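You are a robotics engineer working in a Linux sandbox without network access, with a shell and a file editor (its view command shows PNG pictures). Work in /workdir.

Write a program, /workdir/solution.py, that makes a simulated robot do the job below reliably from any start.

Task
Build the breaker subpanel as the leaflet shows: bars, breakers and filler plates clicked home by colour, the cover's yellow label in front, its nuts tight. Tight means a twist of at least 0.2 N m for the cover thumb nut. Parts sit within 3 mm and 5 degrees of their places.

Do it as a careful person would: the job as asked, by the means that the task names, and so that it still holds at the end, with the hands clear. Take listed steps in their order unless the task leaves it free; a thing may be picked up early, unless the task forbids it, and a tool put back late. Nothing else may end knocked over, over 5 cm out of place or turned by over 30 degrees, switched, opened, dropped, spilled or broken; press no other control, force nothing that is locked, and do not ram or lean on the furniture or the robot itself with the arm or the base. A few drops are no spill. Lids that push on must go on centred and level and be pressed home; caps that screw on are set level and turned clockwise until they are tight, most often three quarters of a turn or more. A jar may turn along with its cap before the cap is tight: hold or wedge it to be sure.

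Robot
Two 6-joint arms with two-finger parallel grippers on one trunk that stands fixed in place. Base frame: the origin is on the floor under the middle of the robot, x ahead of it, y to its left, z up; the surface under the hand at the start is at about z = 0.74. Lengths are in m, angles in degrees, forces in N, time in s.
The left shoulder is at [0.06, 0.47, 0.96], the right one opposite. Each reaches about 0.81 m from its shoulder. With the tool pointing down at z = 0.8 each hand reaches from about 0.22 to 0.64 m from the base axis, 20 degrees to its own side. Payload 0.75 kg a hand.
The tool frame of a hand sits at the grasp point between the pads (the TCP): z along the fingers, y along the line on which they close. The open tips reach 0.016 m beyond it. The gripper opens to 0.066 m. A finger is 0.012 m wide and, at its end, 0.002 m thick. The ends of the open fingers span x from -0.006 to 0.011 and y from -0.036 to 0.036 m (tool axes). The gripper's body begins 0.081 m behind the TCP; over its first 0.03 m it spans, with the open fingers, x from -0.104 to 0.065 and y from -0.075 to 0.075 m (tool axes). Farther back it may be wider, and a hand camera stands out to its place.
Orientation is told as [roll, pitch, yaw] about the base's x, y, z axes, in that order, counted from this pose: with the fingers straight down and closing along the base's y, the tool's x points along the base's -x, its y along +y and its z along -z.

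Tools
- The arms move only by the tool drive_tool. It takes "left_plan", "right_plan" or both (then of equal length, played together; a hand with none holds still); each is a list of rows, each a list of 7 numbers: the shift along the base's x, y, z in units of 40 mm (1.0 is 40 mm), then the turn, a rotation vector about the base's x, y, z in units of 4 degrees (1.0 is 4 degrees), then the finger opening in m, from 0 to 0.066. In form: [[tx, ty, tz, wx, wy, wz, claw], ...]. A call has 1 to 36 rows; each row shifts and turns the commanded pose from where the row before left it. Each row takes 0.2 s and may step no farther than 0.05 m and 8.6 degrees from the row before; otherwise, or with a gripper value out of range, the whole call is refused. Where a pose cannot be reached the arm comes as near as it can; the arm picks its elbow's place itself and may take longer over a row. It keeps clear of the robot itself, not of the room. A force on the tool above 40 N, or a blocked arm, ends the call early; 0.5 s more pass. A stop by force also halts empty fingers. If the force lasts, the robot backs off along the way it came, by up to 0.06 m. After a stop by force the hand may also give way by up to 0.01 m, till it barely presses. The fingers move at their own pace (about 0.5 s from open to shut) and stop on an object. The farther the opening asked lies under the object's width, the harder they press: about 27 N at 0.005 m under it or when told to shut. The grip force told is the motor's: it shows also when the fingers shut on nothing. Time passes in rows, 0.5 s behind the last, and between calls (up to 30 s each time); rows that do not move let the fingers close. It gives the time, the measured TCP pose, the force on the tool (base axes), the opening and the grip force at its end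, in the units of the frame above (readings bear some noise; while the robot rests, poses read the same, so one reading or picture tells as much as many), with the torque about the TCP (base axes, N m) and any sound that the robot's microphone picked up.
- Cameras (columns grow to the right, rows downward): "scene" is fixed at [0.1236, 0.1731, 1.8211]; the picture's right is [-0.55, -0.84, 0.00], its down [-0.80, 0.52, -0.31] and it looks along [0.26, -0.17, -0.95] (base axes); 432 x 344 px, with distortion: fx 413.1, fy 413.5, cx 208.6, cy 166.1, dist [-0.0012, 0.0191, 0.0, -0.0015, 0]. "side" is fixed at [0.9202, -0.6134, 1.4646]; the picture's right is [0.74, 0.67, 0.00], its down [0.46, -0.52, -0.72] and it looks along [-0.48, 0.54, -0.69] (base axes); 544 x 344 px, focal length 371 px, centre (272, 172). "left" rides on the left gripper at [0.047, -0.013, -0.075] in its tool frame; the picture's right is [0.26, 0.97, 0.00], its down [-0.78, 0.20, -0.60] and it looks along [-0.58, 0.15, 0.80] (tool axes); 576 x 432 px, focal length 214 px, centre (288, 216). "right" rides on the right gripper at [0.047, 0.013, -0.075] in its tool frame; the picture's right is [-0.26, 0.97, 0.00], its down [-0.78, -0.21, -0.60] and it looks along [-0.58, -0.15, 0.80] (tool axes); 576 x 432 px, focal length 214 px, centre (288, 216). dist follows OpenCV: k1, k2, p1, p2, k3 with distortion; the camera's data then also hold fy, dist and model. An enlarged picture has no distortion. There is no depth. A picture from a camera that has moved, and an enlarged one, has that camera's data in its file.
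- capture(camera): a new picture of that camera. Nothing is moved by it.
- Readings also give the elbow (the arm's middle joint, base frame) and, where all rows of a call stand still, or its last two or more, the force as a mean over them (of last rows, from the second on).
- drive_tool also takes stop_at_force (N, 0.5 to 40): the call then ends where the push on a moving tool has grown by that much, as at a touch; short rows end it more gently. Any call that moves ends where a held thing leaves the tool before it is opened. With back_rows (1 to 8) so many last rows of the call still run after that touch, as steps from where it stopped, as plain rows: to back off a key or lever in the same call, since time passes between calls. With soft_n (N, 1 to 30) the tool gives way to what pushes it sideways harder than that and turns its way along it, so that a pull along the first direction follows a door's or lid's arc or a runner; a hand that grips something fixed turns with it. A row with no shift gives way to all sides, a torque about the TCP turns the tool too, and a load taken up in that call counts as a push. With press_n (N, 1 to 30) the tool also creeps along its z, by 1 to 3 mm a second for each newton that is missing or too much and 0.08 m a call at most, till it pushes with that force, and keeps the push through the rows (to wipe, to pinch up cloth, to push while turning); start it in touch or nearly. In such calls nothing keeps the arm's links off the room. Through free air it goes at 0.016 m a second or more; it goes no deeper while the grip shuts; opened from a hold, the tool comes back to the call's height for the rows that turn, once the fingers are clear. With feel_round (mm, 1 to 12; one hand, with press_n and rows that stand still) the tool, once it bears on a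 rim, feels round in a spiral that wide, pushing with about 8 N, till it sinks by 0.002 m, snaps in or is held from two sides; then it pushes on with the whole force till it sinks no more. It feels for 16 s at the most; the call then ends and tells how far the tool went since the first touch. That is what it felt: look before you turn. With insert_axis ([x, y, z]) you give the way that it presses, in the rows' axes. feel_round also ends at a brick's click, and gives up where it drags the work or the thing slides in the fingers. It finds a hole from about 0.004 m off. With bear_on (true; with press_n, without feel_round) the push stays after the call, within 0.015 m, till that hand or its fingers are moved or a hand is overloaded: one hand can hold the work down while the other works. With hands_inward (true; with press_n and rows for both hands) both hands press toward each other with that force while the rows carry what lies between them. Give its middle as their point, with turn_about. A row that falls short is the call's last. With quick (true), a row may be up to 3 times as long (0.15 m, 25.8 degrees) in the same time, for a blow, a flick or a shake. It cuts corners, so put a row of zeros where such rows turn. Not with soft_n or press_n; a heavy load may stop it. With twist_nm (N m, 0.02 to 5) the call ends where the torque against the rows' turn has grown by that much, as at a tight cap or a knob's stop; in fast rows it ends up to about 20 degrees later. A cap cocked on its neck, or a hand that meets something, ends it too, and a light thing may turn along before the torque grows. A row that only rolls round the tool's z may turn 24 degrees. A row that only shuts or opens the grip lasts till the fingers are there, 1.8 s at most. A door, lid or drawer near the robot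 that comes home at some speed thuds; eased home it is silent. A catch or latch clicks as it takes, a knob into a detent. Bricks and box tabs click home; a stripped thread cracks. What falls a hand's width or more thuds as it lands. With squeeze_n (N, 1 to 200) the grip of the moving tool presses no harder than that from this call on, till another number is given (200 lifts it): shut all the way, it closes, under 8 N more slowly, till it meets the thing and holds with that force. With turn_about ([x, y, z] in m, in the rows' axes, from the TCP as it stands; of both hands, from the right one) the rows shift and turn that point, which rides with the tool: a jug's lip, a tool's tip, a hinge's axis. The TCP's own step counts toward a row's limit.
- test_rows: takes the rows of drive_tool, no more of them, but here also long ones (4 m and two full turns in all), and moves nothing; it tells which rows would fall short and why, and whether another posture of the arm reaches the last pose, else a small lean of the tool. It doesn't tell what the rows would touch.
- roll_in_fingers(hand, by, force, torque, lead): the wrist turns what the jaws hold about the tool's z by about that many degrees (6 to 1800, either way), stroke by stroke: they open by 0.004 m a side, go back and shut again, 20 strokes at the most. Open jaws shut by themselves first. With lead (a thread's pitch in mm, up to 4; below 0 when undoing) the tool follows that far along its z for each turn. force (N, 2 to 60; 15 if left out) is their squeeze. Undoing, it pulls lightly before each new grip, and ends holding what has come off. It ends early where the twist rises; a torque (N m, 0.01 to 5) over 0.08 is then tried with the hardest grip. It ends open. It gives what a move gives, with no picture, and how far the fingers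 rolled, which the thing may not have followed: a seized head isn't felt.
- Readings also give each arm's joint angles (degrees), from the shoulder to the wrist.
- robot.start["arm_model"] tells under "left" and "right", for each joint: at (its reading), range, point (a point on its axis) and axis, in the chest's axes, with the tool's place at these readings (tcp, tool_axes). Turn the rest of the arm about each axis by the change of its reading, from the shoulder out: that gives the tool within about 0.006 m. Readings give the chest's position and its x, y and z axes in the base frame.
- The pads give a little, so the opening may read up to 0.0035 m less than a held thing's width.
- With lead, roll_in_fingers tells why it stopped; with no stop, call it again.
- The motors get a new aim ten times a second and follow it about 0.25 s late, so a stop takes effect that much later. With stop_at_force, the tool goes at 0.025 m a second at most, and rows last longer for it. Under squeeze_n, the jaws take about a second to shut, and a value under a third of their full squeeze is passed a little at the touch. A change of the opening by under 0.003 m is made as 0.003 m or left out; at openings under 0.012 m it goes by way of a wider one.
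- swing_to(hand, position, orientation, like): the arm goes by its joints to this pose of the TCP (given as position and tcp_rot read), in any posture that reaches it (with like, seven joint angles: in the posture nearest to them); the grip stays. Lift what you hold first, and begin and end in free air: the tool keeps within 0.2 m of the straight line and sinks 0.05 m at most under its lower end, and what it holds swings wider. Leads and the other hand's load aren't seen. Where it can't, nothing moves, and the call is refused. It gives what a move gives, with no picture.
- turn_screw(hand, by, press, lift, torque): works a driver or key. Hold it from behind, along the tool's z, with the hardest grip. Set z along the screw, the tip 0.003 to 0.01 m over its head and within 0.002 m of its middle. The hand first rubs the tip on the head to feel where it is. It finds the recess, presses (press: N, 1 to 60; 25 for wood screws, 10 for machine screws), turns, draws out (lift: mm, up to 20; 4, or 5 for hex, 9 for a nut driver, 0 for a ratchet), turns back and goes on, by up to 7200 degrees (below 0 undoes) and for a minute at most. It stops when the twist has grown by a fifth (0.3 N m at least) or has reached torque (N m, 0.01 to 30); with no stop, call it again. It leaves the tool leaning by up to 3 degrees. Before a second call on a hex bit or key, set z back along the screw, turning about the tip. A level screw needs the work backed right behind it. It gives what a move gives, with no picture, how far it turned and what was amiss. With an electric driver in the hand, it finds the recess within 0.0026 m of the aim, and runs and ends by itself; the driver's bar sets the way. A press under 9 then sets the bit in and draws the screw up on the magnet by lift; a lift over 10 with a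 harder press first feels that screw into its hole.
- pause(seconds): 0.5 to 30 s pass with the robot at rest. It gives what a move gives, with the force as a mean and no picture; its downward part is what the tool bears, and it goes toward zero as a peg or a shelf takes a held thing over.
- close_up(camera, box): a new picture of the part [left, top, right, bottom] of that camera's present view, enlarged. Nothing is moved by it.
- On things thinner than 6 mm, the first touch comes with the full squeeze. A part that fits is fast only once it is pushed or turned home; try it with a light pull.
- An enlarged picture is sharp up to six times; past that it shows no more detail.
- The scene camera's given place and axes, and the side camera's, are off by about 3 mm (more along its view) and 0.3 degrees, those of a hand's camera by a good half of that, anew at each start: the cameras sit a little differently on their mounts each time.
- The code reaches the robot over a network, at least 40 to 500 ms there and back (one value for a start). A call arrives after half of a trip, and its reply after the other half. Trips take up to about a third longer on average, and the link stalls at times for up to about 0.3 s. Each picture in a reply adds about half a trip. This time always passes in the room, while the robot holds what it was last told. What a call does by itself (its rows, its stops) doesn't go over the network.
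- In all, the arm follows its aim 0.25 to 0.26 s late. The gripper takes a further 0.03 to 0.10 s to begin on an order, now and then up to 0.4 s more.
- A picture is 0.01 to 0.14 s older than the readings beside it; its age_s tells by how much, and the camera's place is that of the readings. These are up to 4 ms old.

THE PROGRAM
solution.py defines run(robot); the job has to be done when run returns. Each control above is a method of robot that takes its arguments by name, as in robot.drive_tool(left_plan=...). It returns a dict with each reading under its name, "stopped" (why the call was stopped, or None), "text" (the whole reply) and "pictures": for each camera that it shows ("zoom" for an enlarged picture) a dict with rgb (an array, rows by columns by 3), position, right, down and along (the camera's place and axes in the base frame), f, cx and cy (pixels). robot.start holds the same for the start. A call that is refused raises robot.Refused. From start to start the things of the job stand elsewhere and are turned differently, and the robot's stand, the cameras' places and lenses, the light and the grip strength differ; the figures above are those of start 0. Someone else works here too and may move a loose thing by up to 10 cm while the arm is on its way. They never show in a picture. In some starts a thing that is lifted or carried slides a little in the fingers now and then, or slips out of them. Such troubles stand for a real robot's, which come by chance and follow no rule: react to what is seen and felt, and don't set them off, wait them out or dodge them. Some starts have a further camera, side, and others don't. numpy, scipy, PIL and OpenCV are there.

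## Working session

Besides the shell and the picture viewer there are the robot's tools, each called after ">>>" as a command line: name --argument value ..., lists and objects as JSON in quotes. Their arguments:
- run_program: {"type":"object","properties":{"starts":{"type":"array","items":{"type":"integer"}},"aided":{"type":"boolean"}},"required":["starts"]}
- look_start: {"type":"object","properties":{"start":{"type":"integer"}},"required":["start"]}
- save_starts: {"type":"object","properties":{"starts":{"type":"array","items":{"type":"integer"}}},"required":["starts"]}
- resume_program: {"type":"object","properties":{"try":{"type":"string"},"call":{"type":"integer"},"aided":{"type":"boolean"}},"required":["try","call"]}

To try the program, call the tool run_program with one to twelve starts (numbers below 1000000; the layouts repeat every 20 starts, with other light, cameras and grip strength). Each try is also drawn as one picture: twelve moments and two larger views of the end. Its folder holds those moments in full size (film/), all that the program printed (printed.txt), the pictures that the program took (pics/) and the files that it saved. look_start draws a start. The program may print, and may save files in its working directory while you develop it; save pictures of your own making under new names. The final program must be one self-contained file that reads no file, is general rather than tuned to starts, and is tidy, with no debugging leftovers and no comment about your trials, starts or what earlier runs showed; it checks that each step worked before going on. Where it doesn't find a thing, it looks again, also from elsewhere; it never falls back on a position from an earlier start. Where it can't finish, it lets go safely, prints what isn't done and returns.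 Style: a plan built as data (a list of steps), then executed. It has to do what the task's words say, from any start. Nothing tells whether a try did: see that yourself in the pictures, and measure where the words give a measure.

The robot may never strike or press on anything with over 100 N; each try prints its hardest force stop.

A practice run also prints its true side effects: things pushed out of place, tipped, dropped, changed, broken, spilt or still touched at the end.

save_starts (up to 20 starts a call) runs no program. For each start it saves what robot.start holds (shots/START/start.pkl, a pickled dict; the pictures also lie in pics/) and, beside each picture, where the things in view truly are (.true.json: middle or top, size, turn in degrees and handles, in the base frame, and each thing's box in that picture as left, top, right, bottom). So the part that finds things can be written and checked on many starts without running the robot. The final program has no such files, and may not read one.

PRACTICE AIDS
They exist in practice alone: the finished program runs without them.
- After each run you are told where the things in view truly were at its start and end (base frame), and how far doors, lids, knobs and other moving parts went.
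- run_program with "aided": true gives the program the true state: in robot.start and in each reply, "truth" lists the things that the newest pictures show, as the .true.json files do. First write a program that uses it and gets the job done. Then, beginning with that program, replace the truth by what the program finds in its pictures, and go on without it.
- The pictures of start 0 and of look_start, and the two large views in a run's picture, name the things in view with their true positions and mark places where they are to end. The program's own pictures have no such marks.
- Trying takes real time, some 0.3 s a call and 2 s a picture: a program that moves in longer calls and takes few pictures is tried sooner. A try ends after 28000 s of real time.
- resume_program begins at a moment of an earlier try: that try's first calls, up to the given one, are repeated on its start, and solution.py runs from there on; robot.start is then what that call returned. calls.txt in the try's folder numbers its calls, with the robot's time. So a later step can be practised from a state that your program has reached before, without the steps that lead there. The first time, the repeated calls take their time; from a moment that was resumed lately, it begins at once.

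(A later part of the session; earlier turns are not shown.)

```bash
cd /workdir; cat src/a_head.py src/b_solids.py src/c_vision.py
```

```text
"""Builds the breaker subpanel: bars, main breaker, two rows of breakers, cover, nuts and filler plates.

The arms' own readings are off by millimetres and degrees, so every fine move is steered by the hand's camera:
solid models of the box and of the parts are fitted to the edges in its pictures.
"""
from collections import Counter, namedtuple
from copy import copy
from functools import cache
from itertools import product

import cv2
import numpy as np
from scipy.optimize import linear_sum_assignment
from scipy.spatial.transform import Rotation

MM = 0.001
X, Y, Z = np.eye(3)


# ---------------------------------------------------------------- poses

def unit(v):
    v = np.asarray(v, float)
    return v / np.linalg.norm(v, axis=-1, keepdims=True)


def turn(axis, degrees):
    return Rotation.from_rotvec(unit(axis) * np.radians(degrees)).as_matrix()


def pose(place=(0, 0, 0), axes=np.eye(3)):
    T = np.eye(4)
    T[:3, :3], T[:3, 3] = axes, place
    return T


def inv(T):
    return pose(-T[:3, :3].T @ T[:3, 3], T[:3, :3].T)


def apply(T, points):
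    return np.asarray(points, float) @ T[:3, :3].T + T[:3, 3]


def shifted(T, by):
    return pose(by) @ T


def rotvec(R):
    return Rotation.from_matrix(R[:3, :3]).as_rotvec()


def nudged(T, twist, about=None):
    """T shifted by twist[:3] and turned by the rotation vector twist[3:] about a point (its origin if none)."""
    about = T[:3, 3] if about is None else about
    R = Rotation.from_rotvec(twist[3:]).as_matrix()
    return pose(about + twist[:3] - R @ about, R) @ T


def gap(A, B):
    """The twist that takes pose A to pose B."""
    return np.concatenate([B[:3, 3] - A[:3, 3], rotvec(B[:3, :3] @ A[:3, :3].T)])


def between(A, B, share):
    return nudged(A, gap(A, B) * share)


def degrees_apart(a, b):
    return np.degrees(np.arccos(np.clip(unit(a) @ unit(b), -1, 1)))


def heading(v):
    return np.degrees(np.arctan2(v[1], v[0]))


def wrapped(angle, period=360):
    return (angle + period / 2) % period - period / 2


# ---------------------------------------------------------------- solid models

SIDES = 16


class Solid:
    """A convex body between two polygons with as many corners (in mm). Smooth ones have no creases at their sides."""

    def __init__(self, low, high, colour, smooth=False, trusted=True):
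        n = len(low)
        self.corners = np.vstack([low, high]) * MM
        faces = [list(range(n)), list(range(n, 2 * n))] + [[i, (i + 1) % n, n + (i + 1) % n, n + i] for i in range(n)]
        planes = []
        for face in faces:
            ring = self.corners[face]
            normal = unit(np.cross(ring - ring.mean(0), np.roll(ring, -1, 0) - ring.mean(0)).sum(0))
            normal *= np.sign(normal @ (ring.mean(0) - self.corners.mean(0)))
            planes.append([*normal, (ring @ normal).max()])
        self.planes = np.array(planes)
        self.edges = np.array([e for i in range(n) for e in (
            (i, (i + 1) % n, 0, 2 + i, 0), (n + i, n + (i + 1) % n, 1, 2 + i, 0),
            (i, n + i, 2 + (i - 1) % n, 2 + i, int(smooth)))])
        self.colour, self.trusted = np.array(colour, float), trusted

    def moved(self, T):
        twin = copy(self)
        normals = self.planes[:, :3] @ T[:3, :3].T
        twin.corners = apply(T, self.corners)
        twin.planes = np.column_stack([normals, self.planes[:, 3] + normals @ T[:3, 3]])
        return twin


def prism(outline, axis, span, colour, **kind):
    """An outline in the two other axes, drawn out along the given axis."""
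    return Solid(*[np.insert(np.array(outline, float), axis, end, axis=1) for end in span], colour, **kind)


def block(xs, ys, zs, colour, **kind):
    return prism([(xs[0], ys[0]), (xs[1], ys[0]), (xs[1], ys[1]), (xs[0], ys[1])], 2, zs, colour, **kind)


def disc(middle, radius, zs, colour, axis=2, sides=SIDES, **kind):
    a = np.arange(sides) * 2 * np.pi / sides
    radius = radius * 2 / (1 + np.cos(np.pi / sides))
    return prism(np.stack([np.cos(a), np.sin(a)], 1) * radius + middle, axis, zs, colour, smooth=True, **kind)


def around(middle, size):
    return middle - size / 2, middle + size / 2


def cast(eye, rays, solids):
    """For rays from one eye: depth, colour and normal of the first of the (solid, pose) pairs that each one meets."""
    depth = np.full(len(rays), np.inf)
    colour, normal = np.zeros((len(rays), 3)), np.zeros((len(rays), 3))
    ahead = unit(rays)
    for solid, T in solids:
        corners = apply(T, solid.corners) - eye
        middle = corners.mean(0)
        size = ((corners - middle) ** 2).sum(1).max()
        near = np.flatnonzero(middle @ middle - np.maximum(ahead @ middle, 0) ** 2 <= size)
        if not len(near):
            continue
        normals = solid.planes[:, :3] @ T[:3, :3].T
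        rate = rays[near] @ normals.T
        rate[np.abs(rate) < 1e-12] = 1e-12
        t = (solid.planes[:, 3] + normals @ (T[:3, 3] - eye)) / rate
        entries = np.where(rate < 0, t, -np.inf)
        entry = entries.max(1)
        hit = (entry <= np.where(rate > 0, t, np.inf).min(1)) & (entry > 0) & (entry < depth[near])
        which = near[hit]
        depth[which], colour[which], normal[which] = entry[hit], solid.colour, normals[entries[hit].argmax(1)]
    return depth, colour, normal


def placed(solids, T):
    return [(solid, T) for solid in solids]


# ---------------------------------------------------------------- fitting models to pictures

class View:
    """A picture with its camera: `frame` has the picture's right, down and along as its axes."""

    def __init__(self, picture, correction=np.eye(4)):
        self.rgb = np.asarray(picture["rgb"])
        self.image = cv2.GaussianBlur(self.rgb.astype(np.float32), (0, 0), 0.7)
        u, _, vt = np.linalg.svd(np.stack([picture["right"], picture["down"], picture["along"]], 1))
        self.told = pose(picture["position"], u @ vt)
        self.frame = correction @ self.told
        self.f, self.centre = picture["f"], np.array([picture["cx"], picture["cy"]])
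        self.size = np.array(self.rgb.shape[1::-1])

    @property
    def eye(self):
        return self.frame[:3, 3]

    def project(self, points):
        p = apply(inv(self.frame), points)
        return self.centre + self.f * p[..., :2] / np.maximum(p[..., 2:], 1e-3)

    def depth(self, points):
        return (points - self.eye) @ self.frame[:3, 2]

    def rays(self, pixels):
        flat = (pixels - self.centre) / self.f
        return np.concatenate([flat, np.ones_like(flat[..., :1])], -1) @ self.frame[:3, :3].T

    def on_level(self, pixels, z):
        rays = self.rays(np.asarray(pixels, float))
        return self.eye + rays * (z - self.eye[2]) / rays[..., 2:]

    def shows(self, pixels, margin=0):
        return ((pixels > margin) & (pixels < self.size - margin)).all(-1)

    def colours(self, pixels):
        at = (np.atleast_2d(pixels) - 0.5).astype(np.float32)
        at = at.reshape(len(at), -1, 2)
        seen = cv2.remap(self.image, at[..., 0], at[..., 1], cv2.INTER_LINEAR, borderMode=cv2.BORDER_REPLICATE)
        return seen.reshape(*np.shape(pixels)[:-1], 3)


def expected_colours(view, pixels, solids):
    """What the models should look like at these pixels, and how deep they lie there."""
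    depth, colour, normal = cast(view.eye, view.rays(pixels), solids)
    colour = colour * (0.6 + 0.4 * np.clip(normal[:, 2:], 0, 1) ** 2)
    colour[~np.isfinite(depth)] = WOOD
    return depth, colour


class Outline:
    """Points along those edges of a body that a view should show, each with the colour step across it."""

    def __init__(self, view, solids, T, others=(), spacing=6.0):
        self.view = view
        eye = apply(inv(T), view.eye)
        ends, source = [], []
        for s, solid in enumerate(solids):
            front = solid.planes[:, :3] @ eye > solid.planes[:, 3]
            a, b, smooth = front[solid.edges[:, 2]], front[solid.edges[:, 3]], solid.edges[:, 4] > 0
            pairs = solid.edges[np.where(smooth, a ^ b, a | b) & solid.trusted, :2]
            ends.append(solid.corners[pairs])
            source.append(np.insert(pairs, 0, s, axis=1))
        ends, source = np.vstack(ends), np.vstack(source)
        nearest = np.maximum(view.depth(apply(T, ends)).min(1), 0.06)
        length = np.linalg.norm(ends[:, 1] - ends[:, 0], axis=1) * view.f / nearest
        counts = np.where(length > 2, np.maximum(length // spacing, 1), 0).astype(int)
        edge = np.repeat(np.arange(len(ends)), counts)
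        share = (np.arange(len(edge)) - np.repeat(np.cumsum(counts) - counts, counts) + 0.5) / counts[edge]
        way = ends[edge, 1] - ends[edge, 0]
        local = ends[edge, 0] + way * share[:, None]
        points = apply(T, local)
        pixels, depth = view.project(points), view.depth(points)
        tangent = view.project(apply(T, local + unit(way) * 1e-4)) - pixels
        keep = view.shows(pixels, 3) & (depth > 0.02) & (np.linalg.norm(tangent, axis=1) * depth / view.f > 2e-5)
        pixels, depth, tangent = pixels[keep], depth[keep], unit(tangent[keep])
        normal = tangent @ [[0, 1], [-1, 0]]
        probes = pixels + np.array([-0.8, -0.02, 0.02, 0.8])[:, None, None] * normal
        deep, colour = expected_colours(view, probes.reshape(-1, 2), placed(solids, T) + list(others))
        deep, colour = deep.reshape(4, -1), colour.reshape(4, -1, 3)
        step = colour[3] - colour[0]
        contrast = np.linalg.norm(step, axis=1) / (np.linalg.norm(colour[0] + colour[3], axis=1) / 2 + 40)
        good = (deep[1:3].min(0) > depth - 0.3 * MM) & (deep[[0, 3]].min(0) > depth - 8 * MM) & (contrast > 0.12)
        good &= np.abs(colour[1] - colour[2]).sum(1) > 1
        self.local, self.source, self.share = local[keep][good], source[edge][keep][good], share[keep][good]
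        self.pixels, self.normal, self.tangent = pixels[good], normal[good], tangent[good]
        self.step, self.contrast = unit(step[good]), np.minimum(contrast[good], 0.7)

    def __len__(self):
        return len(self.pixels)

    def search(self, reach):
        """Looks across each point, up to `reach` pixels either way, for colour steps of the expected kind."""
        self.reach = reach = int(np.ceil(reach)) + 1
        offsets = np.arange(-reach - 1, reach + 2)
        line = self.pixels[:, None] + offsets[:, None] * self.normal[:, None]
        profile = sum(self.view.colours(line + k * self.tangent[:, None]) for k in (-1.5, 0, 1.5)) / 3
        rise = profile[:, 2:] - profile[:, :-2]
        along = np.einsum("nsc,nc->ns", rise, self.step)
        likeness = np.clip(along / (np.linalg.norm(rise, axis=2) + 1e-6), 0, 1) ** 2
        level = np.linalg.norm(profile[:, 1:-1], axis=2) + 40
        self.score = np.tanh(np.maximum(along / level - 0.015, 0) / (0.35 * self.contrast[:, None])) * likeness
        self.score *= self.view.shows(line[:, 1:-1], 1)
        a, b, c = along[:, :-2], along[:, 1:-1], along[:, 2:]
        strength = np.where((b > a) & (b >= c), self.score[:, 1:-1], 0)
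        where = offsets[2:-2] + np.clip(0.5 * (a - c) / np.minimum(a - 2 * b + c, -1e-6), -0.5, 0.5)
        best = np.argsort(-strength, 1)[:, :4]
        self.found, self.strength = np.take_along_axis(where, best, 1), np.take_along_axis(strength, best, 1)

    def across(self, points):
        return ((self.view.project(points) - self.pixels) * self.normal).sum(-1)

    def support(self, poses, blur):
        """How well the found steps bear out each of these poses of the body."""
        score = cv2.GaussianBlur(self.score.astype(np.float32), (2 * int(2 * blur) + 1, 1), blur)
        points = np.einsum("kij,nj->kni", poses[:, :3, :3], self.local) + poses[:, None, :3, 3]
        index = np.rint(self.across(points)).astype(int) + self.reach
        inside = (index >= 0) & (index < score.shape[1])
        return (score[np.arange(len(self)), np.where(inside, index, 0)] * inside) @ self.contrast

    def match(self, points, width):
        """For each point: how far its likeliest step lies off (pixels), and the weight that this deserves."""
        off = self.found - self.across(points)[:, None]
        belief = self.strength * np.exp(-0.5 * (off / width) ** 2)
        total = belief.sum(1)
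        return (belief * off).sum(1) / (total + 1e-9), total / (total + 0.25) * self.contrast / 0.7

    def slopes(self, points, about):
        """How each point moves across its edge with a twist of the body about a point."""
        view = self.view
        p = apply(inv(view.frame), points)
        grad = np.column_stack([self.normal, -(self.normal * p[:, :2]).sum(1) / p[:, 2]]) * view.f / p[:, 2:]
        grad = grad @ view.frame[:3, :3].T
        return np.hstack([grad, np.cross(points - about, grad)])


class Fit:
    """The outcome of a fit: the pose, the share of the outline that was found, and the pose's covariance."""

    def __init__(self, T, share=0.0, count=0, covariance=np.eye(6), about=np.zeros(3)):
        self.T, self.share, self.count, self.covariance, self.about = T, share, count, covariance, about

    def doubt(self, point):
        """The standard deviation of where this point of the body lies."""
        J = np.hstack([np.eye(3), -np.cross(np.eye(3), point - self.about)])
        return np.sqrt(np.linalg.eigvalsh(J @ self.covariance @ J.T).max())


def freedom(shift, degrees, axes=np.eye(3)):
    """Twists (as columns) by which a pose may be off: shifts in mm along, and turns about, the given axes."""
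    spread = np.concatenate([np.broadcast_to(shift, 3) * MM, np.radians(np.broadcast_to(degrees, 3))])
    return np.kron(np.eye(2), axes[:3, :3]) * np.maximum(spread, 1e-7)


def fit(views, solids, T, free, others=(), about=None, spacing=6.0, draws=1500):
    """Fits the pose T of a body to the views. `free` tells how far it may be off (one standard deviation)."""
    about = T[:3, 3] if about is None else about
    state, covariance = np.zeros(6), np.eye(6)
    rng = np.random.default_rng(0)
    result = Fit(T)
    for stage in range(3):
        now = nudged(T, free @ state, about)
        outlines = [o for o in (Outline(v, solids, now, others, spacing) for v in views) if len(o)]
        if sum(map(len, outlines)) < 10:
            return result
        widths = (1.6, 1.2, 0.9, 0.7, 0.7)
        if stage == 0:
            spread = max(np.percentile(np.linalg.norm(o.slopes(apply(now, o.local), about) @ free, axis=1), 90)
                         for o in outlines)
            for o in outlines:
                o.search(np.clip(2.5 * spread, 5, 60))
            scale = 1.0
            while scale * spread > 2.0:
                trials = state + scale * np.vstack([np.zeros(6), rng.normal(size=(draws, 6))])
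                twists = trials @ free.T
                R = Rotation.from_rotvec(twists[:, 3:]).as_matrix()
                poses = np.tile(np.eye(4), (len(trials), 1, 1))
                poses[:, :3, :3] = R @ T[:3, :3]
                poses[:, :3, 3] = R @ (T[:3, 3] - about) + about + twists[:, :3]
                blur = max(1.0, 0.2 * scale * spread)
                merit = sum(o.support(poses, blur) for o in outlines) * np.exp(-0.004 * (trials ** 2).sum(1))
                state, scale = trials[merit.argmax()], scale * 0.4
            widths = (3.0, 2.4, 1.8, 1.4, 1.0)
        else:
            for o in outlines:
                o.search(6 if stage == 1 else 3)
            widths = (2.4,) * (stage == 1) * 2 + widths
        for width in widths:
            now = nudged(T, free @ state, about)
            H, g, found = np.eye(6), -state, 0.0
            for o in outlines:
                points = apply(now, o.local)
                off, weight = o.match(points, width)
                J = o.slopes(points, about) @ free
                found += weight.sum()
                weight = weight / (4 * width ** 2)
                H, g = H + J.T @ (J * weight[:, None]), g + J.T @ (weight * off)
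            covariance = np.linalg.inv(H)
            state = state + covariance @ g
        whole = sum(o.contrast.sum() / 0.7 for o in outlines)
        result = Fit(nudged(T, free @ state, about), found / (0.8 * whole), found, free @ covariance @ free.T, about)
    return result
```

```bash
cd /workdir; cat src/d_chain.py src/e_models.py src/f_survey.py
```

```text
# ---------------------------------------------------------------- the arms' kinematics

DOWN = np.diag([-1.0, 1.0, -1.0])
HAND_AXES = np.array([[0.0, 0, 1], [0, 1, 0], [-1, 0, 0]])


def spin(axis, angle):
    c, s = np.cos(angle), np.sin(angle)
    i, j = (axis + 1) % 3, (axis + 2) % 3
    R = np.eye(3)
    R[i, i], R[i, j], R[j, i], R[j, j] = c, -s, s, c
    return R


class Chain:
    """Waist, shoulder, elbow, forearm roll, wrist pitch and tool roll, in radians and alike for both arms."""

    def __init__(self, start, side):
        model = start["arm_model"][side]
        points = np.array(model["point"])
        mirror = np.sign(model["axis"][0][2])
        self.signs = np.array([mirror, 1, 1, mirror, 1, mirror])
        self.shoulder = points[1] + np.array(start["chest position"])
        upper = points[3] - points[1]
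        self.upper, self.fore = np.linalg.norm(upper), np.linalg.norm(points[5] - points[3])
        self.hand = np.linalg.norm(np.array(model["tcp"]) - points[5])
        self.kink = np.arctan2(np.hypot(*upper[:2]), upper[2]) - np.radians(model["at"][1])
        self.limits = np.sort(np.radians(np.delete(model["range"], 2, 0)) * self.signs[:, None])

    def angles(self, told):
        return np.radians(np.delete(told, 2)) * self.signs

    def links(self, q):
        """The tool's pose, and each joint's axis with a point on it."""
        waist = spin(2, q[0])
        elbow = self.shoulder + waist @ spin(1, q[1] + self.kink) @ Z * self.upper
        fore = waist @ spin(1, q[1] + q[2] - np.pi / 2)
        wrist = elbow + fore[:, 0] * self.fore
        hand = fore @ spin(0, q[3]) @ spin(1, q[4])
        tool = pose(wrist + hand[:, 0] * self.hand, hand @ spin(0, q[5]) @ HAND_AXES)
        axes = np.array([Z, waist[:, 1], waist[:, 1], fore[:, 0], hand[:, 1], hand[:, 0]])
        return tool, axes, np.array([self.shoulder, self.shoulder, elbow, wrist, wrist, wrist])

    def forward(self, q):
        return self.links(q)[0]

    def jacobian(self, q, point=None):
        tool, axes, points = self.links(q)
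        return np.hstack([np.cross(axes, (tool[:3, 3] if point is None else point) - points), axes]).T

    def stretch(self, T):
        return np.linalg.norm(T[:3, 3] - T[:3, 2] * self.hand - self.shoulder)

    def inverse(self, T):
        """The joint angles for a tool pose, with the elbow up and the wrist bent down. Too far: the arm is straight."""
        w = T[:3, 3] - T[:3, 2] * self.hand - self.shoulder
        a, b, c = self.upper, self.fore, np.linalg.norm(w)
        bend = np.arccos(np.clip((c * c - a * a - b * b) / (2 * a * b), -1, 1))
        lean = np.arctan2(np.hypot(w[0], w[1]), w[2]) - np.arctan2(b * np.sin(bend), a + b * np.cos(bend))
        waist = np.arctan2(w[1], w[0])
        M = (spin(2, waist) @ spin(1, lean + bend - np.pi / 2)).T @ T[:3, :3] @ HAND_AXES.T
        return np.array([waist, lean - self.kink, bend + self.kink, np.arctan2(M[1, 0], -M[2, 0]),
                         np.arccos(np.clip(M[0, 0], -1, 1)), np.arctan2(M[0, 1], M[0, 2])])


# ---------------------------------------------------------------- the kit (mm; the origin is on the board, under the box's middle)

WOOD, BOARD, PINE = (175, 150, 100), (105, 95, 70), (160, 120, 70)
STEEL, SILVER, BRASS, COPPER = (145, 160, 180), (200, 200, 200), (175, 145, 60), (185, 105, 55)
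BLACK, SLATE = (50, 50, 54), (62, 64, 70)
COLOURS = {"white": (205, 215, 220), "green": (55, 145, 80), "red": (205, 55, 55), "blue": (60, 100, 190),
           "yellow": (225, 200, 50), "orange": (215, 105, 35), "steel": STEEL, "silver": (190, 205, 225)}
BOTH = (-1, 1)
PITCH, ROW, PAN, RIM, SHEET = 26.22, 43.0, 11.0, 53.0, 2.0
HOLDER, HOLDER_FLOOR, STUD, STUD_TOP, RIB = 121.0, 25.0, (89.0, 134.0), 69.4, 125.0


def roofed(xs, ys, zs, rise, inset, colour):
    (x0, x1), (y0, y1) = sorted(xs), sorted(ys)
    rings = [[(x0 + i, y0 + i, z), (x1 - i, y0 + i, z), (x1 - i, y1 - i, z), (x0 + i, y1 - i, z)]
             for i, z in ((0, zs[1]), (inset, zs[1] + rise))]
    return [block(xs, ys, zs, colour), Solid(*rings, colour, trusted=False)]


def box_model():
    solids = [block((-102, 102), (-147, 147), (0, 4), (70, 82, 95), trusted=False),
              block((-91, 91), (-96.5, 96.5), (4, PAN), SLATE),
              *roofed((-5.3, 5.3), (-96.5, 96.5), (PAN, 19), 3, 3.5, SLATE)]
    for s in BOTH:
        tint, y = COLOURS["white" if s > 0 else "green"], s * HOLDER
        solids += [block((s * 105, s * 102), (-150, 150), (0, RIM), STEEL),
                   block((-105, 105), (s * 150, s * 147), (0, RIM), STEEL),
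                   block(around(s * ROW, 14), (-88, 88), (PAN, PAN + 0.3), COPPER),
                   block((-62, 62), around(y, 21.8), (4, HOLDER_FLOOR), tint),
                   *roofed((s * 80.9, s * 91), (-96.5, 96.5), (PAN, 16.8), 2.5, 3.5, SLATE)]
        solids += [block(around(s * ROW, 28), around(k * PITCH, 2), (PAN, 20), (130, 70, 40)) for k in range(-3, 4)]
        for t in BOTH:
            solids += [block((s * 76, s * 104), (t * 121, t * 149), (RIM - 3, RIM), STEEL),
                       disc((s * STUD[0], t * STUD[1]), 2.2, (RIM, STUD_TOP), SILVER, sides=8),
                       block((-50, 50), (y + t * 6.6, y + t * 10.9), (HOLDER_FLOOR, 28.3), tint),
                       block((t * 55.6, t * 62), around(y, 21.8), (HOLDER_FLOOR, 28.3), tint)]
    return solids


def breaker_model(colour):
    poles = (-0.5, 0.5) if colour == "yellow" else (0,)
    more = PITCH * (len(poles) - 1)
    width, digits = around(0, 24.6 + more), 100 if more else 235
    return [block((-36.8, 36.8), width, (0, 39.7), BLACK), block((-21.7, 21.7), width, (39.7, 57.6), BLACK),
            block((-3.9, 3.9), around(0, 11.9 + more), (57.6, 68.2), COLOURS[colour]),
            block((-20.15, 20.15), around(0, 21.4 + more), (57.6, 57.85), COLOURS[colour]),
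            *[block(around(s * 12.5, 9), around(0, 14), (57.85, 57.9), np.add(COLOURS[colour], digits) / 2, trusted=False)
              for s in BOTH],
            block((-25.3, 25.3), around(0, 24.9 + more), (15.6, 33.9), (255, 255, 255)),
            *[disc((s * 29.55, p * PITCH), 3.5, (39.7, 40), SILVER, sides=8) for s in BOTH for p in poles]]


def bar_model(colour):
    terminals = (np.arange(8) - 3.5) * 12.58
    return [block((-55, 55), (-6, 6), (0, 16), BRASS if colour == "green" else (135, 132, 125)),
            block((-50, 50), (-6.25, 6.25), (9.5, 16.4), COLOURS[colour]),
            *[disc((x, 0), 3.3, (16.4, 18), (175, 175, 175), sides=8) for x in terminals],
            *[disc((x, 5), 2.2, (-6.1, 6.1), (25, 25, 25), axis=1, sides=8) for x in terminals]]


def cover_model(colour):
    sheet, paint = (0, SHEET), (SHEET, SHEET + 0.1)
    solids = [block((-19.6, 19.6), (-92.6, 92.6), sheet, STEEL), block((-11, 11), (-75, 75), paint, (235, 235, 235)),
              block((-97, -75), (-65, 65), paint, COLOURS["yellow"])]
    for s in BOTH:
        solids += [block((s * 66.5, s * 105), (-92.6, 92.6), sheet, STEEL),
                   block((-105, 105), (s * 92.6, s * 150), sheet, STEEL),
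                   block((-39.5, 39.5), around(s * RIB, 11.7), (SHEET, 18.6), STEEL),
                   *[disc((t * STUD[0], s * STUD[1]), 4.1, paint, BLACK, sides=8) for t in BOTH]]
    return solids


def filler_model(colour):
    tint = COLOURS[colour]
    return [block((-22.5, 22.5), (-12.2, 12.2), (0, 5), tint), block((-28, 28), (-12.5, 12.5), (5, 7), tint),
            block((-15.7, 15.7), (-5.9, 5.9), (7, 27.5), tint)]


def nut_model(colour):
    return [disc((0, 0), 12.8, (0, 14), COLOURS[colour]), disc((0, 0), 3.2, (14, 14.1), BLACK, sides=8)]


MODELS = {"bar": bar_model, "breaker": breaker_model, "main": breaker_model, "cover": cover_model,
          "nut": nut_model, "filler": filler_model}
BOARD_SPAN, BOARD_THICK, BATTEN = np.array([(-212, 122), (-470, 400)]), 12.0, 12.0
BOX = box_model()
BENCH = [block(*BOARD_SPAN, (-BOARD_THICK, 0), BOARD, trusted=False),
         block((-260, 600), (-800, 800), (-40, -BOARD_THICK), WOOD, trusted=False),
         *[block(xs, ys, (0, BATTEN), PINE, trusted=False) for xs, ys in (
             ((-22, -12), (-447, -219)), ((47, 57), (-447, -219)), ((-97, -67), (-406, -396)), ((-97, -67), (-268, -258)),
             ((-120, -105), (-40, 40)), ((105, 120), (-40, 40)), ((-40, 40), (-165, -150)), ((-40, 40), (150, 165)))]]


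class Part:
    """A part of the kit and where it was last seen. `home` tells that it has been fitted."""

    def __init__(self, kind, colour, T):
        self.kind, self.colour, self.T, self.home = kind, colour, T, False

    def __str__(self):
        return f"{self.colour} {self.kind}"

    @property
    def solids(self):
        return model(self.kind, self.colour)

    @property
    def corners(self):
        return np.vstack([solid.corners for solid in self.solids])

    @property
    def middle(self):
        return apply(self.T, (self.corners.min(0) + self.corners.max(0)) / 2)

    @property
    def upright(self):
        return self.T[2, 2] > 0.9


def solids_of(parts):
    return [pair for part in parts for pair in placed(part.solids, part.T)]


@cache
def model(kind, colour):
    return MODELS[kind](colour)


def rests(kind, colour):
    """The ways in which a part can lie on the board, each with the turn after which it looks the same again."""
    if kind == "cover":
        return [(pose(Z * BATTEN * MM), 360)]
    if kind == "nut":
        return [(np.eye(4), 10)]
    if kind == "filler":
        return [(np.eye(4), 180)]
    return [(np.eye(4), 180), (pose(Z * model(kind, colour)[0].corners[:, 1].max(), turn(X, 90)), 360)]


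def ground(place):
    """The height of what carries a loose part here: the board, or the table beside it."""
    on_board = ((place[:2] > BOARD_SPAN[:, 0] * MM) & (place[:2] < BOARD_SPAN[:, 1] * MM)).all()
    return 0.0 if on_board else -BOARD_THICK * MM


TIP = np.array([3.0, 0.0, 15.5]) * MM


def finger_model(width):
    sections = [(15.5, -2.5, 8.5, 0, 2.5), (-35, -16, 21, 2.5, 20), (-57, -21, 33, 3, 23), (-81, -15, 30, 3, 24)]
    rings = [[[(x, s * (width / 2 + y), z) for x, y in ((x0, y0), (x1, y0), (x1, y1), (x0, y1))]
              for z, x0, x1, y0, y1 in sections] for s in BOTH]
    return [Solid(a, b, BLACK, trusted=False) for finger in rings for a, b in zip(finger, finger[1:])]


# ---------------------------------------------------------------- finding things with the fixed camera

def top_view(views, xs, ys, z):
    """What the views show on a level, as an array over these x and y."""
    points = np.stack(np.broadcast_arrays(xs[:, None], ys[None], z), -1)
    image, best = np.full(points.shape, 100, np.float32), np.zeros(points.shape[:2])
    for view in views:
        pixels = view.project(points)
        margin = np.minimum(pixels, view.size - pixels).min(-1)
        better = margin > best
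        image[better], best[better] = view.colours(pixels)[better], margin[better]
    return image


def features(colours):
    """Two channels of hue, in which board, table and shadows are nearly alike, and one of brightness."""
    r, g, b = np.moveaxis(np.log(np.asarray(colours, np.float32) + 15), -1, 0)
    return np.stack([r - g, b - (r + g) / 2, 0.5 * np.maximum(np.maximum(r, g), b)], -1)


def correlation(image, template, mask):
    """Normalised correlation, with a mask for each channel. Flat stretches of the image score low."""
    def sums(values, kernel):
        return cv2.matchTemplate(np.ascontiguousarray(values), np.ascontiguousarray(kernel), cv2.TM_CCORR)
    area = mask.sum((0, 1))
    template = template - (template * mask).sum((0, 1)) / area
    own_spread = (template ** 2 * mask).sum()
    spread = sums(image ** 2, mask) - sum(sums(image[..., c], mask[..., c]) ** 2 / area[c] for c in range(3))
    return sums(image, template * mask) / np.sqrt(own_spread * (np.maximum(spread, 0) + 0.1 * own_spread))


def masks(body, ring):
    """Hue counts on a body and round it, brightness on the body alone."""
    body = body.astype(np.float32)
    wider = cv2.dilate(body, np.ones((2 * ring + 1,) * 2))
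    return np.dstack([wider, wider, body])


def likenesses(views, solids, rest, period, span, grain, count, level=None):
    """The poses, with a score for each, at which the views look most like this body seen from above."""
    corners = apply(rest, np.vstack([solid.corners for solid in solids]))
    middle = (corners.min(0) + corners.max(0)) / 2 * [1, 1, 0]
    half = int(np.linalg.norm((corners - middle)[:, :2], axis=1).max() / grain) + 4
    steps = np.arange(-half, half + 1) * grain
    grid = np.stack(np.broadcast_arrays(steps[:, None], steps[None], -10.0), -1)
    depth, colour, _ = cast(middle + 10 * Z, grid.reshape(-1, 3), placed(solids, rest))
    height = 10 - 10 * depth
    colour[~np.isfinite(depth)] = BOARD
    if level is None:
        level = np.median(height[colour.max(1) > 140])
    layers = [cv2.GaussianBlur(features(colour).reshape(grid.shape), (0, 0), 0.8),
              masks((height > level - 0.02).reshape(grid.shape[:2]), 2)]
    xs, ys = [np.arange(low - half * grain, high + half * grain, grain) for low, high in span]
    image = cv2.GaussianBlur(features(top_view(views, xs, ys, level)), (0, 0), 0.6)
    yaws = np.arange(0, period, 10 if half * grain < 0.06 else 6)
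    scores = [correlation(image, *[cv2.warpAffine(layer, cv2.getRotationMatrix2D((half, half), float(yaw), 1),
                                                  grid.shape[:2]) for layer in layers]) for yaw in yaws]
    best, which = np.max(scores, 0), np.argmax(scores, 0)
    peaks = np.argwhere(best == cv2.dilate(best, np.ones((9, 9))))
    return [(best[i, j], pose((xs[i + half], ys[j + half], 0), turn(Z, yaws[which[i, j]])) @ shifted(rest, -middle))
            for i, j in sorted(peaks, key=lambda peak: -best[tuple(peak)])[:count]]


def resemblance(view, part, others):
    """How well the picture agrees with the part at its pose (up to 1), leaving out what others hide."""
    pixels = np.clip(view.project(apply(part.T, part.corners)), 0, view.size)
    low, high = pixels.min(0), pixels.max(0)
    step = max((high - low).max(), 10) / 50
    grid = np.stack(np.meshgrid(*[np.arange(a - 5 * step, b + 5 * step, step) for a, b in zip(low, high)]), -1)
    depth, colour = expected_colours(view, grid.reshape(-1, 2), placed(part.solids, part.T))
    behind, backdrop = expected_colours(view, grid.reshape(-1, 2), others)
    body = depth < behind
    colour[~body] = backdrop[~body]
    mask = masks(body.reshape(grid.shape[:2]), 4) * view.shows(grid)[..., None]
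    if mask[..., 2].sum() < 20:
        return 0.0
    expected, seen = [cv2.GaussianBlur(features(c).reshape(mask.shape), (0, 0), 0.8) for c in (colour, view.colours(grid))]
    return float(correlation(seen, expected, mask)[0, 0])


def framing(view, points):
    """The box for a close-up that holds these points."""
    pixels = view.project(points)
    low, high = pixels.min(0), pixels.max(0)
    half = np.clip(((high - low) / view.size).max(), 1 / 6, 1) * view.size / 2
    middle = np.clip((low + high) / 2, half, view.size - half)
    return [int(v) for v in (*(middle - half), *(middle + half))]


def region(middle, half):
    return np.asarray(middle) + np.array([(i, j, k) for i in BOTH for j in BOTH for k in BOTH]) * half


class Overview:
    """The fixed camera, with its place told by the box: `base` takes the robot's base frame to the box's."""

    def __init__(self, robot, camera):
        self.robot, self.camera = robot, camera
        self.correction = self.base = pose(-Z * (TABLE + BOARD_THICK * MM))

    def whole(self):
        return View(self.robot.capture(camera=self.camera)["pictures"][self.camera], self.correction)

    def close_up(self, points):
        box = framing(View(self.robot.start["pictures"][self.camera], self.correction), points)
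        return View(self.robot.close_up(camera=self.camera, box=box)["pictures"]["zoom"], self.correction)

    def find_box(self):
        for _, T in likenesses([self.whole()], BOX, np.eye(4), 360, [(0.25, 0.8), (-0.4, 0.4)], 5 * MM, 3, 0.025):
            view = self.close_up(apply(T, region((0, 0, 0.03), (0.13, 0.17, 0.03))))
            found = fit([view], BOX, T, freedom([8, 8, 3], [0.3, 0.3, 2.5]), placed(BENCH, T))
            found = fit([view], BOX, found.T, freedom(3, 0.3), placed(BENCH, T))
            if found.share > 0.5:
                self.correction = inv(found.T) @ self.correction
                self.base = inv(pose(found.T[:3, 3], turn(Z, heading(found.T[:3, 0])))) @ self.base
                return True
        return False

    def follow(self, landmarks):
        """Makes up for the board having slid on the table, and tells how far that was."""
        view = self.close_up(region((0, 0, 0.03), (0.13, 0.17, 0.03)))
        for shift in (3, 12):
            found = fit([view], landmarks, np.eye(4), freedom([shift, shift, 0], [0, 0, shift / 5]), placed(BENCH, np.eye(4)))
            note("follow %.2f" % found.share, found.T[:3, 3] / MM, np.degrees(rotvec(found.T)))  #dev
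            if found.share > 0.5:
                self.correction = inv(found.T) @ self.correction
                return np.linalg.norm(found.T[:3, 3]) + 0.2 * np.linalg.norm(rotvec(found.T))
        return 0.0

    def tiles(self):
        return [self.close_up(region((x, y, 0.03), (0.11, 0.13, 0.03)))
                for y in np.linspace(-0.46, 0.38, 5) for x in (-0.16, 0.05)]


TABLE = 0.74
SEARCHED = [(-0.235, 0.17), (-0.59, 0.51)]


def tint_of(views, part, others):
    """How much the coloured faces of a breaker look like each colour, as far as they can be seen."""
    points = apply(part.T, np.vstack([region((0, 0, 0.063), (0.002, 0.004, 0.003)),
                                      region((0, 0, 0.0577), (0.016, 0.009, 0))]))
    seen = []
    for view in views:
        pixels = view.project(points)
        _, colour, _ = cast(view.eye, view.rays(pixels), placed(part.solids, part.T) + others)
        shown = view.shows(pixels, 2) & (colour == COLOURS[part.colour]).all(1)
        seen += list(view.colours(pixels)[shown])
    hue = np.log(np.reshape(seen, (-1, 3)) + 15)
    hue = (hue - hue.mean(1, keepdims=True)).sum(0) / (len(seen) + 2)
    return {name: hue @ unit(np.log(tint) - np.log(tint).mean()) for name, tint in COLOURS.items()}


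def over_box(place):
    return (np.abs(place[:2]) < (0.11, 0.155)).all()


def overlapping(a, b):
    return any((solid.planes[:, :3] @ apply(inv(p.T), q.middle) - solid.planes[:, 3] < 4 * MM).all()
               for p, q in ((a, b), (b, a)) for solid in p.solids) or np.linalg.norm(a.middle - b.middle) < 0.015


def nearest(views, part):
    """The views that show a part best."""
    views = sorted(views, key=lambda view: np.linalg.norm(view.project(part.middle) - view.size / 2))
    return views[:4 if part.kind == "cover" else 1]


def merit(views, part, scenery):
    """Fits a part that lies flat to the views, and tells how well they bear it out."""
    found = fit(nearest(views, part), part.solids, part.T, freedom([3, 3, 0], [0, 0, 4]), scenery, part.middle, 4, 400)
    part.T = found.T
    return resemblance(nearest(views, part)[0], part, scenery) + found.share / 2


def still_there(views, part, parts):
    scenery = placed(BOX + BENCH, np.eye(4)) + solids_of(other for other in parts if other is not part)
    return merit(views, part, scenery) > 0.95


def survey(views, wanted, known, refuted=()):
    """Finds the wanted parts, a list of (kind, colour), among the known ones. Refuted sightings count for less."""
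    scenery = placed(BOX + BENCH, np.eye(4)) + solids_of(known)
    sightings = []
    for kind, colour in sorted(set(wanted)):
        count = 3 + [*wanted, *[(part.kind, part.colour) for part in known]].count((kind, colour))
        for rest, period in rests(kind, colour):
            grain = (4 if kind == "cover" else 2) * MM
            for score, T in likenesses(views, model(kind, colour), rest, period, SEARCHED, grain, count):
                part = Part(kind, colour, T)
                if score < 0.4 or over_box(part.middle) or any(overlapping(part, other) for other in known):
                    continue
                part.T = shifted(T, Z * ground(part.middle))
                doubt = sum(other.kind == kind and np.linalg.norm(other.middle - part.middle) < 0.008 for other in refuted)
                sightings.append((merit(views, part, scenery) - 0.1 * doubt, part))
    parts = []
    for score, part in sorted(sightings, key=lambda sighting: -sighting[0]):
        room = sum(kind == part.kind for kind, _ in wanted) > sum(other.kind == part.kind for other in parts)
        if score > 0.85 and room and not any(overlapping(part, other) for other in parts):
            parts.append(part)
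    breakers, colours = [part for part in parts if part.kind == "breaker"], [c for k, c in wanted if k == "breaker"]
    if breakers:
        tints = [tint_of(views, part, scenery + solids_of(p for p in parts if p is not part)) for part in breakers]
        for i, j in zip(*linear_sum_assignment([[-tint[colour] for colour in colours] for tint in tints])):
            breakers[i].colour = colours[j]
    return parts
```

```bash
cd /workdir; cat src/g_hand.py
```

```text
# ---------------------------------------------------------------- one hand: moves and looks in the box's frame

WIDEST = 66.0
PLAY = np.radians([0.11, 0.81, 0.37, 0.15, 0.19, 0.18])
STIFFNESS, ARM_WEIGHT = np.array([72.0, 280, 410, 25, 140, 20]), 11.8
DOUBT = np.concatenate([np.array([8, 8, 5]) * MM, np.radians([1.2, 0.4, 0.6, 2.5, 2, 2.5]),
                        np.array([1.2, 1.2, 2.5]) * MM, np.radians([0.2] * 3)])
LEFT_OVER = np.concatenate([np.full(3, 0.7 * MM), np.radians([0.15] * 3)])


def moved_to(point, origin):
    """Takes a twist about the origin to the same twist about the point."""
    M = np.eye(6)
    M[:3, 3:] = np.cross(np.eye(3), point - origin).T
    return M


def both(R):
    return np.kron(np.eye(2), R[:3, :3])


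def own(twist):
    return nudged(np.eye(4), twist)


def eased(path):
    """The postures of a path after its first, slowing down into the last."""
    return [*path[1:-1], *[path[-2] + (path[-1] - path[-2]) * share for share in (0.6, 0.9, 1)]]


def waypoints(poses, step):
    """Poses along the straight ways through these, at most a step or 8 degrees apart."""
    path = [poses[0]]
    for start, end in zip(poses, poses[1:]):
        way = gap(start, end)
        rows = int(max(np.linalg.norm(way[:3]) / step, np.degrees(np.linalg.norm(way[3:])) / 8)) + 1
        path += [between(start, end, (i + 1) / rows) for i in range(rows)]
    return path


def drive(moves, **options):
    """Drives one hand or both through their joints' aims, a row for each (more where the step is long)."""
    plans = {hand.side + "_plan": [] for hand in moves}
    for aims in zip(*moves.values()):
        steps = []
        for hand, q in zip(moves, aims):
            last, hand.aim, hand.aimed = hand.aim, hand.command(q), q
            steps.append(gap(last, hand.aim) / np.repeat([0.04, np.radians(4)], 3))
        parts = int(max(max(np.linalg.norm(step[:3]) / 1.22, np.linalg.norm(step[3:]) / 2.14) for step in steps)) + 1
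        for hand, plan, step in zip(moves, plans.values(), steps):
            plan += [[*(step / parts).tolist(), hand.opening * MM]] * parts
    for first in range(0, len(plan), 36):
        reading = hand.robot.drive_tool(**{name: plan[first:first + 36] for name, plan in plans.items()}, **options)
        if reading.get("heard") or reading["stopped"] or "out of reach" in reading["text"]: note("   heard/stopped", reading.get("heard"), reading["stopped"], [l[:150] for l in reading['text'].splitlines() if 'reach' in l])  #dev
        for hand in moves:
            hand.reading, hand.sounds = reading, hand.sounds + str(reading.get("heard") or "")
            hand.tracked &= "out of reach" not in reading["text"]
            if reading["stopped"]:
                hand.lose_track()
        if reading["stopped"]:
            return False
    return True


class Hand:
    """An arm with what its camera has taught about it: offsets of its base, its joints and the camera's mount."""

    def __init__(self, robot, side, base):
        self.robot, self.side, self.base = robot, side, base
        self.chain = Chain(robot.start, side)
        self.reading = robot.start
        self.lens = inv(self.told) @ View(robot.start["pictures"][side]).told
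        self.error, self.covariance, self.rest = np.zeros(len(DOUBT)), np.diag(DOUBT ** 2), np.eye(4)
        self.opening, self.sounds, self.burden, self.bias = WIDEST, "", 0.0, np.zeros(6)
        self.shunned = Counter()
        self.lose_track()

    @property
    def told(self):
        axes = Rotation.from_euler("xyz", self.reading[self.side + "_tcp_rot"], degrees=True).as_matrix()
        return pose(self.reading[self.side + "_position"], axes @ DOWN)

    @property
    def width(self):
        return self.reading[self.side + "_gripper_width"] / MM

    @property
    def root(self):
        return shifted(self.base, self.error[:3])

    @property
    def joints(self):
        return self.chain.inverse(self.told) + self.error[3:9]

    @property
    def tool(self):
        return self.forward(self.joints)

    @property
    def camera(self):
        return self.tool @ self.lens @ own(self.error[9:])

    def forward(self, q):
        return self.root @ self.chain.forward(q) @ self.rest

    def inverse(self, T):
        return self.chain.inverse(inv(self.root) @ T @ inv(self.rest))

    def stretch(self, T):
        return self.chain.stretch(inv(self.root) @ T)

    def jacobian(self, q, point):
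        return both(self.root) @ self.chain.jacobian(q, apply(inv(self.root), point))

    # ------------------------------------------------ moving

    def command(self, q):
        """The pose to command for the joints to be aimed at these angles, in spite of their offsets and their sag."""
        tool, axes, points = self.chain.links(q)
        sag = (ARM_WEIGHT * np.cross(axes, points[3] - points) + self.burden * np.cross(axes, tool[:3, 3] - points))[:, 2]
        return self.chain.forward(q - self.error[3:9] + sag / STIFFNESS + self.bias)

    def lose_track(self):
        """At the start and after a stop, the commanded pose can only be guessed from the readings."""
        self.aimed, self.lag, self.tracked = self.joints, np.zeros(6), False
        self.aim = self.command(self.aimed)

    def regain_track(self):
        """Commands the present aim outright: the rows' small steps don't add up exactly."""
        angles = Rotation.from_matrix(self.aim[:3, :3] @ DOWN).as_euler("xyz", degrees=True)
        try:
            self.reading = self.robot.swing_to(hand=self.side, position=self.aim[:3, 3].tolist(), orientation=angles.tolist(),
                                               like=list(self.reading[self.side + "_joint angles"]))
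            self.tracked = not self.reading["stopped"]
        except self.robot.Refused:
            pass

    def ahead(self, postures, free):
        """Aims for these postures, each joint's ahead of it by its friction."""
        aims, last = [], self.joints if free else self.aimed - self.lag
        for q in postures:
            self.lag = np.clip(self.lag + 20 * (q - last), -PLAY, PLAY)
            aims.append(q + self.lag)
            last = q
        return aims

    def play(self, postures, free=True, **options):
        """Goes through these postures. Moves that are `free` of touch teach what the joints fall short by."""
        done = drive({self: self.ahead(postures, free)}, **options)
        if done and free and self.tracked:
            short = self.aimed - self.joints
            if np.abs(short - self.lag).max() > 0.015: note('      short', np.degrees(short - self.lag), 'n', len(postures), 's %.3f' % self.stretch(self.tool), np.degrees(self.bias))  #dev
            moved = np.abs(self.lag) >= PLAY
            self.bias += 0.1 * np.clip(short - self.lag, -0.01, 0.01) * moved * (self.burden == 0)
            self.lag = np.where(moved, self.lag, np.clip(short, -PLAY, PLAY))
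        return done

    def swing(self, start, end, pace=1.0):
        """Postures on the way from one to another, joint by joint."""
        poses = [self.forward(q) for q in np.linspace(start, end, 9)]
        steps = np.array([gap(A, B) for A, B in zip(poses, poses[1:])])
        rows = 8 * max(np.linalg.norm(steps[:, :3], axis=1).max() / 0.04,
                       np.degrees(np.linalg.norm(steps[:, 3:], axis=1)).max() / 7.5) / pace
        return np.linspace(start, end, int(rows) + 2)

    def travel(self, T, relief, load=np.zeros((0, 3)), pace=1.0):
        """Swings to a tool pose, in an arch if need be. `load` has the corners of what is held, in the tool's frame."""
        self.regain_track()
        points = np.vstack([*gripper_points(WIDEST), load])
        path = self.swing(self.joints, self.inverse(T), pace)
        rooms = [relief.room(apply(self.forward(q), points), 2) for q in path[[0, -1]]]
        for degrees in range(0, 45, 3):
            arch = path - np.outer(np.sqrt(np.abs(np.sin(np.linspace(0, np.pi, len(path))))), np.radians([0, degrees, 0, 0, 0, 0]))
            if min(relief.room(apply(self.forward(q), points), 2) for q in arch) >= min(0.012, min(rooms) - 2 * MM):
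                break
        return self.play(eased(arch))

    def glide(self, *poses, step=0.02, free=True, **options):
        """Goes straight through these tool poses."""
        start = self.tool if free else self.forward(self.aimed - self.lag)
        return self.play(eased([self.inverse(T) for T in waypoints([start, *poses], step)]), free, **options)

    def land(self, T, slack):
        """Comes down on a tool pose, anew if the tips miss it: joints with friction can't make tiny corrections."""
        aim = T
        for allowance in (1, 1, 1.5, 2):
            if not self.glide(aim):
                return False
            miss = apply(self.tool, TIP) - apply(T, TIP)
            note("land", miss / MM)  #dev
            if np.linalg.norm(miss) < slack * allowance:
                return True
            aim = shifted(aim, -0.5 * np.clip(miss, -3 * MM, 3 * MM))
            self.glide(shifted(aim, Z * 0.02))
        return False

    def grip(self, opening, **options):
        self.opening = opening
        drive({self: [self.aimed] * 2}, **options)

    def ease(self):
        """Takes the push off whatever the tool bears on."""
        self.lag = np.zeros(6)
        drive({self: [self.joints] * 2})

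    def press(self, point, forces, sideways=np.zeros(3)):
        """Pushes down at a point with one force after another, not letting it drift, till something snaps."""
        rest, trim = self.joints, np.zeros(6)
        slopes = self.jacobian(rest, point)
        for force in forces:
            aim = rest + trim + slopes[:3].T @ (sideways - force * Z) / STIFFNESS + PLAY * [0, 1, 0, 0, 0, 0]
            free = drive({self: [(self.aimed + aim) / 2, aim]})
            drift = slopes @ (self.joints - rest)
            note("press", force, drift[:3] / MM, np.degrees(drift[3:]), "F", np.array(self.reading[self.side + "_contact_force"]), self.sounds, self.reading["stopped"] or "")  #dev
            if "snap" in self.sounds or not free:
                break
            trim -= 0.8 * np.linalg.solve(slopes, drift * [1, 1, 0, 1, 1, 1])
        return "snap" in self.sounds

    # ------------------------------------------------ looking

    def picture(self, box=None):
        if box is None:
            view = View(self.robot.capture(camera=self.side)["pictures"][self.side])
        else:
            view = View(self.robot.close_up(camera=self.side, box=box)["pictures"]["zoom"])
        self.place(view)
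        return view

    def place(self, view):
        """Gives a picture just taken its camera's best known place."""
        view.frame = self.tool @ self.lens @ own(self.error[9:]) @ inv(self.told @ self.lens) @ view.told

    def slopes(self, about):
        """How the camera's pose (a twist about a point) changes with the offsets and with the unexplained rest."""
        camera, tool = self.camera, self.tool
        return np.hstack([np.eye(6, 3), self.jacobian(self.joints, about), moved_to(about, camera[:3, 3]) @ both(camera),
                          moved_to(about, tool[:3, 3]) @ both(tool)])

    def spread(self):
        n = len(DOUBT)
        covariance = np.diag(np.concatenate([np.zeros(n), LEFT_OVER ** 2]))
        covariance[:n, :n] = self.covariance
        return covariance

    def learn(self, slopes, off, noise):
        prior = self.spread()
        gain = prior @ slopes.T @ np.linalg.inv(slopes @ prior @ slopes.T + noise)
        change, n = gain @ off, len(DOUBT)
        self.error, self.rest = self.error + change[:n], own(change[n:])
        self.covariance = (prior - gain @ slopes @ prior)[:n, :n]

    def unsettle(self, shift):
        """Allows for the board having slid and turned on the table: the base and the waist seem to have moved."""
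        ways = np.zeros((len(DOUBT), 3))
        ways[:2, :2] = np.eye(2)
        ways[:4, 2] = np.append(np.cross(Z, apply(self.root, self.chain.shoulder)), 1) / 0.4
        self.covariance = self.covariance + ways @ ways.T * (shift * MM) ** 2

    def register(self, view, solids, others):
        """Fits the box with what is fixed in it to the picture, and learns from that where the hand truly is."""
        self.rest = np.eye(4)
        self.unsettle(0.3)
        self.place(view)
        about = view.eye + view.frame[:3, 2] * 0.15
        slopes = self.slopes(about)
        free = np.linalg.cholesky(slopes @ self.spread() @ slopes.T + np.diag((2 * LEFT_OVER) ** 2))
        found = fit([view], solids, np.eye(4), free, others, about)
        note("   look share %.2f n %d" % (found.share, found.count), (apply(found.T, about) - about) / MM)  #dev
        good = found.share > 0.45 and found.count > 60
        if good:
            off = np.concatenate([apply(inv(found.T), about) - about, -rotvec(found.T)])
            self.learn(slopes, off, 0.3 * found.covariance)
            self.place(view)
        return good
```

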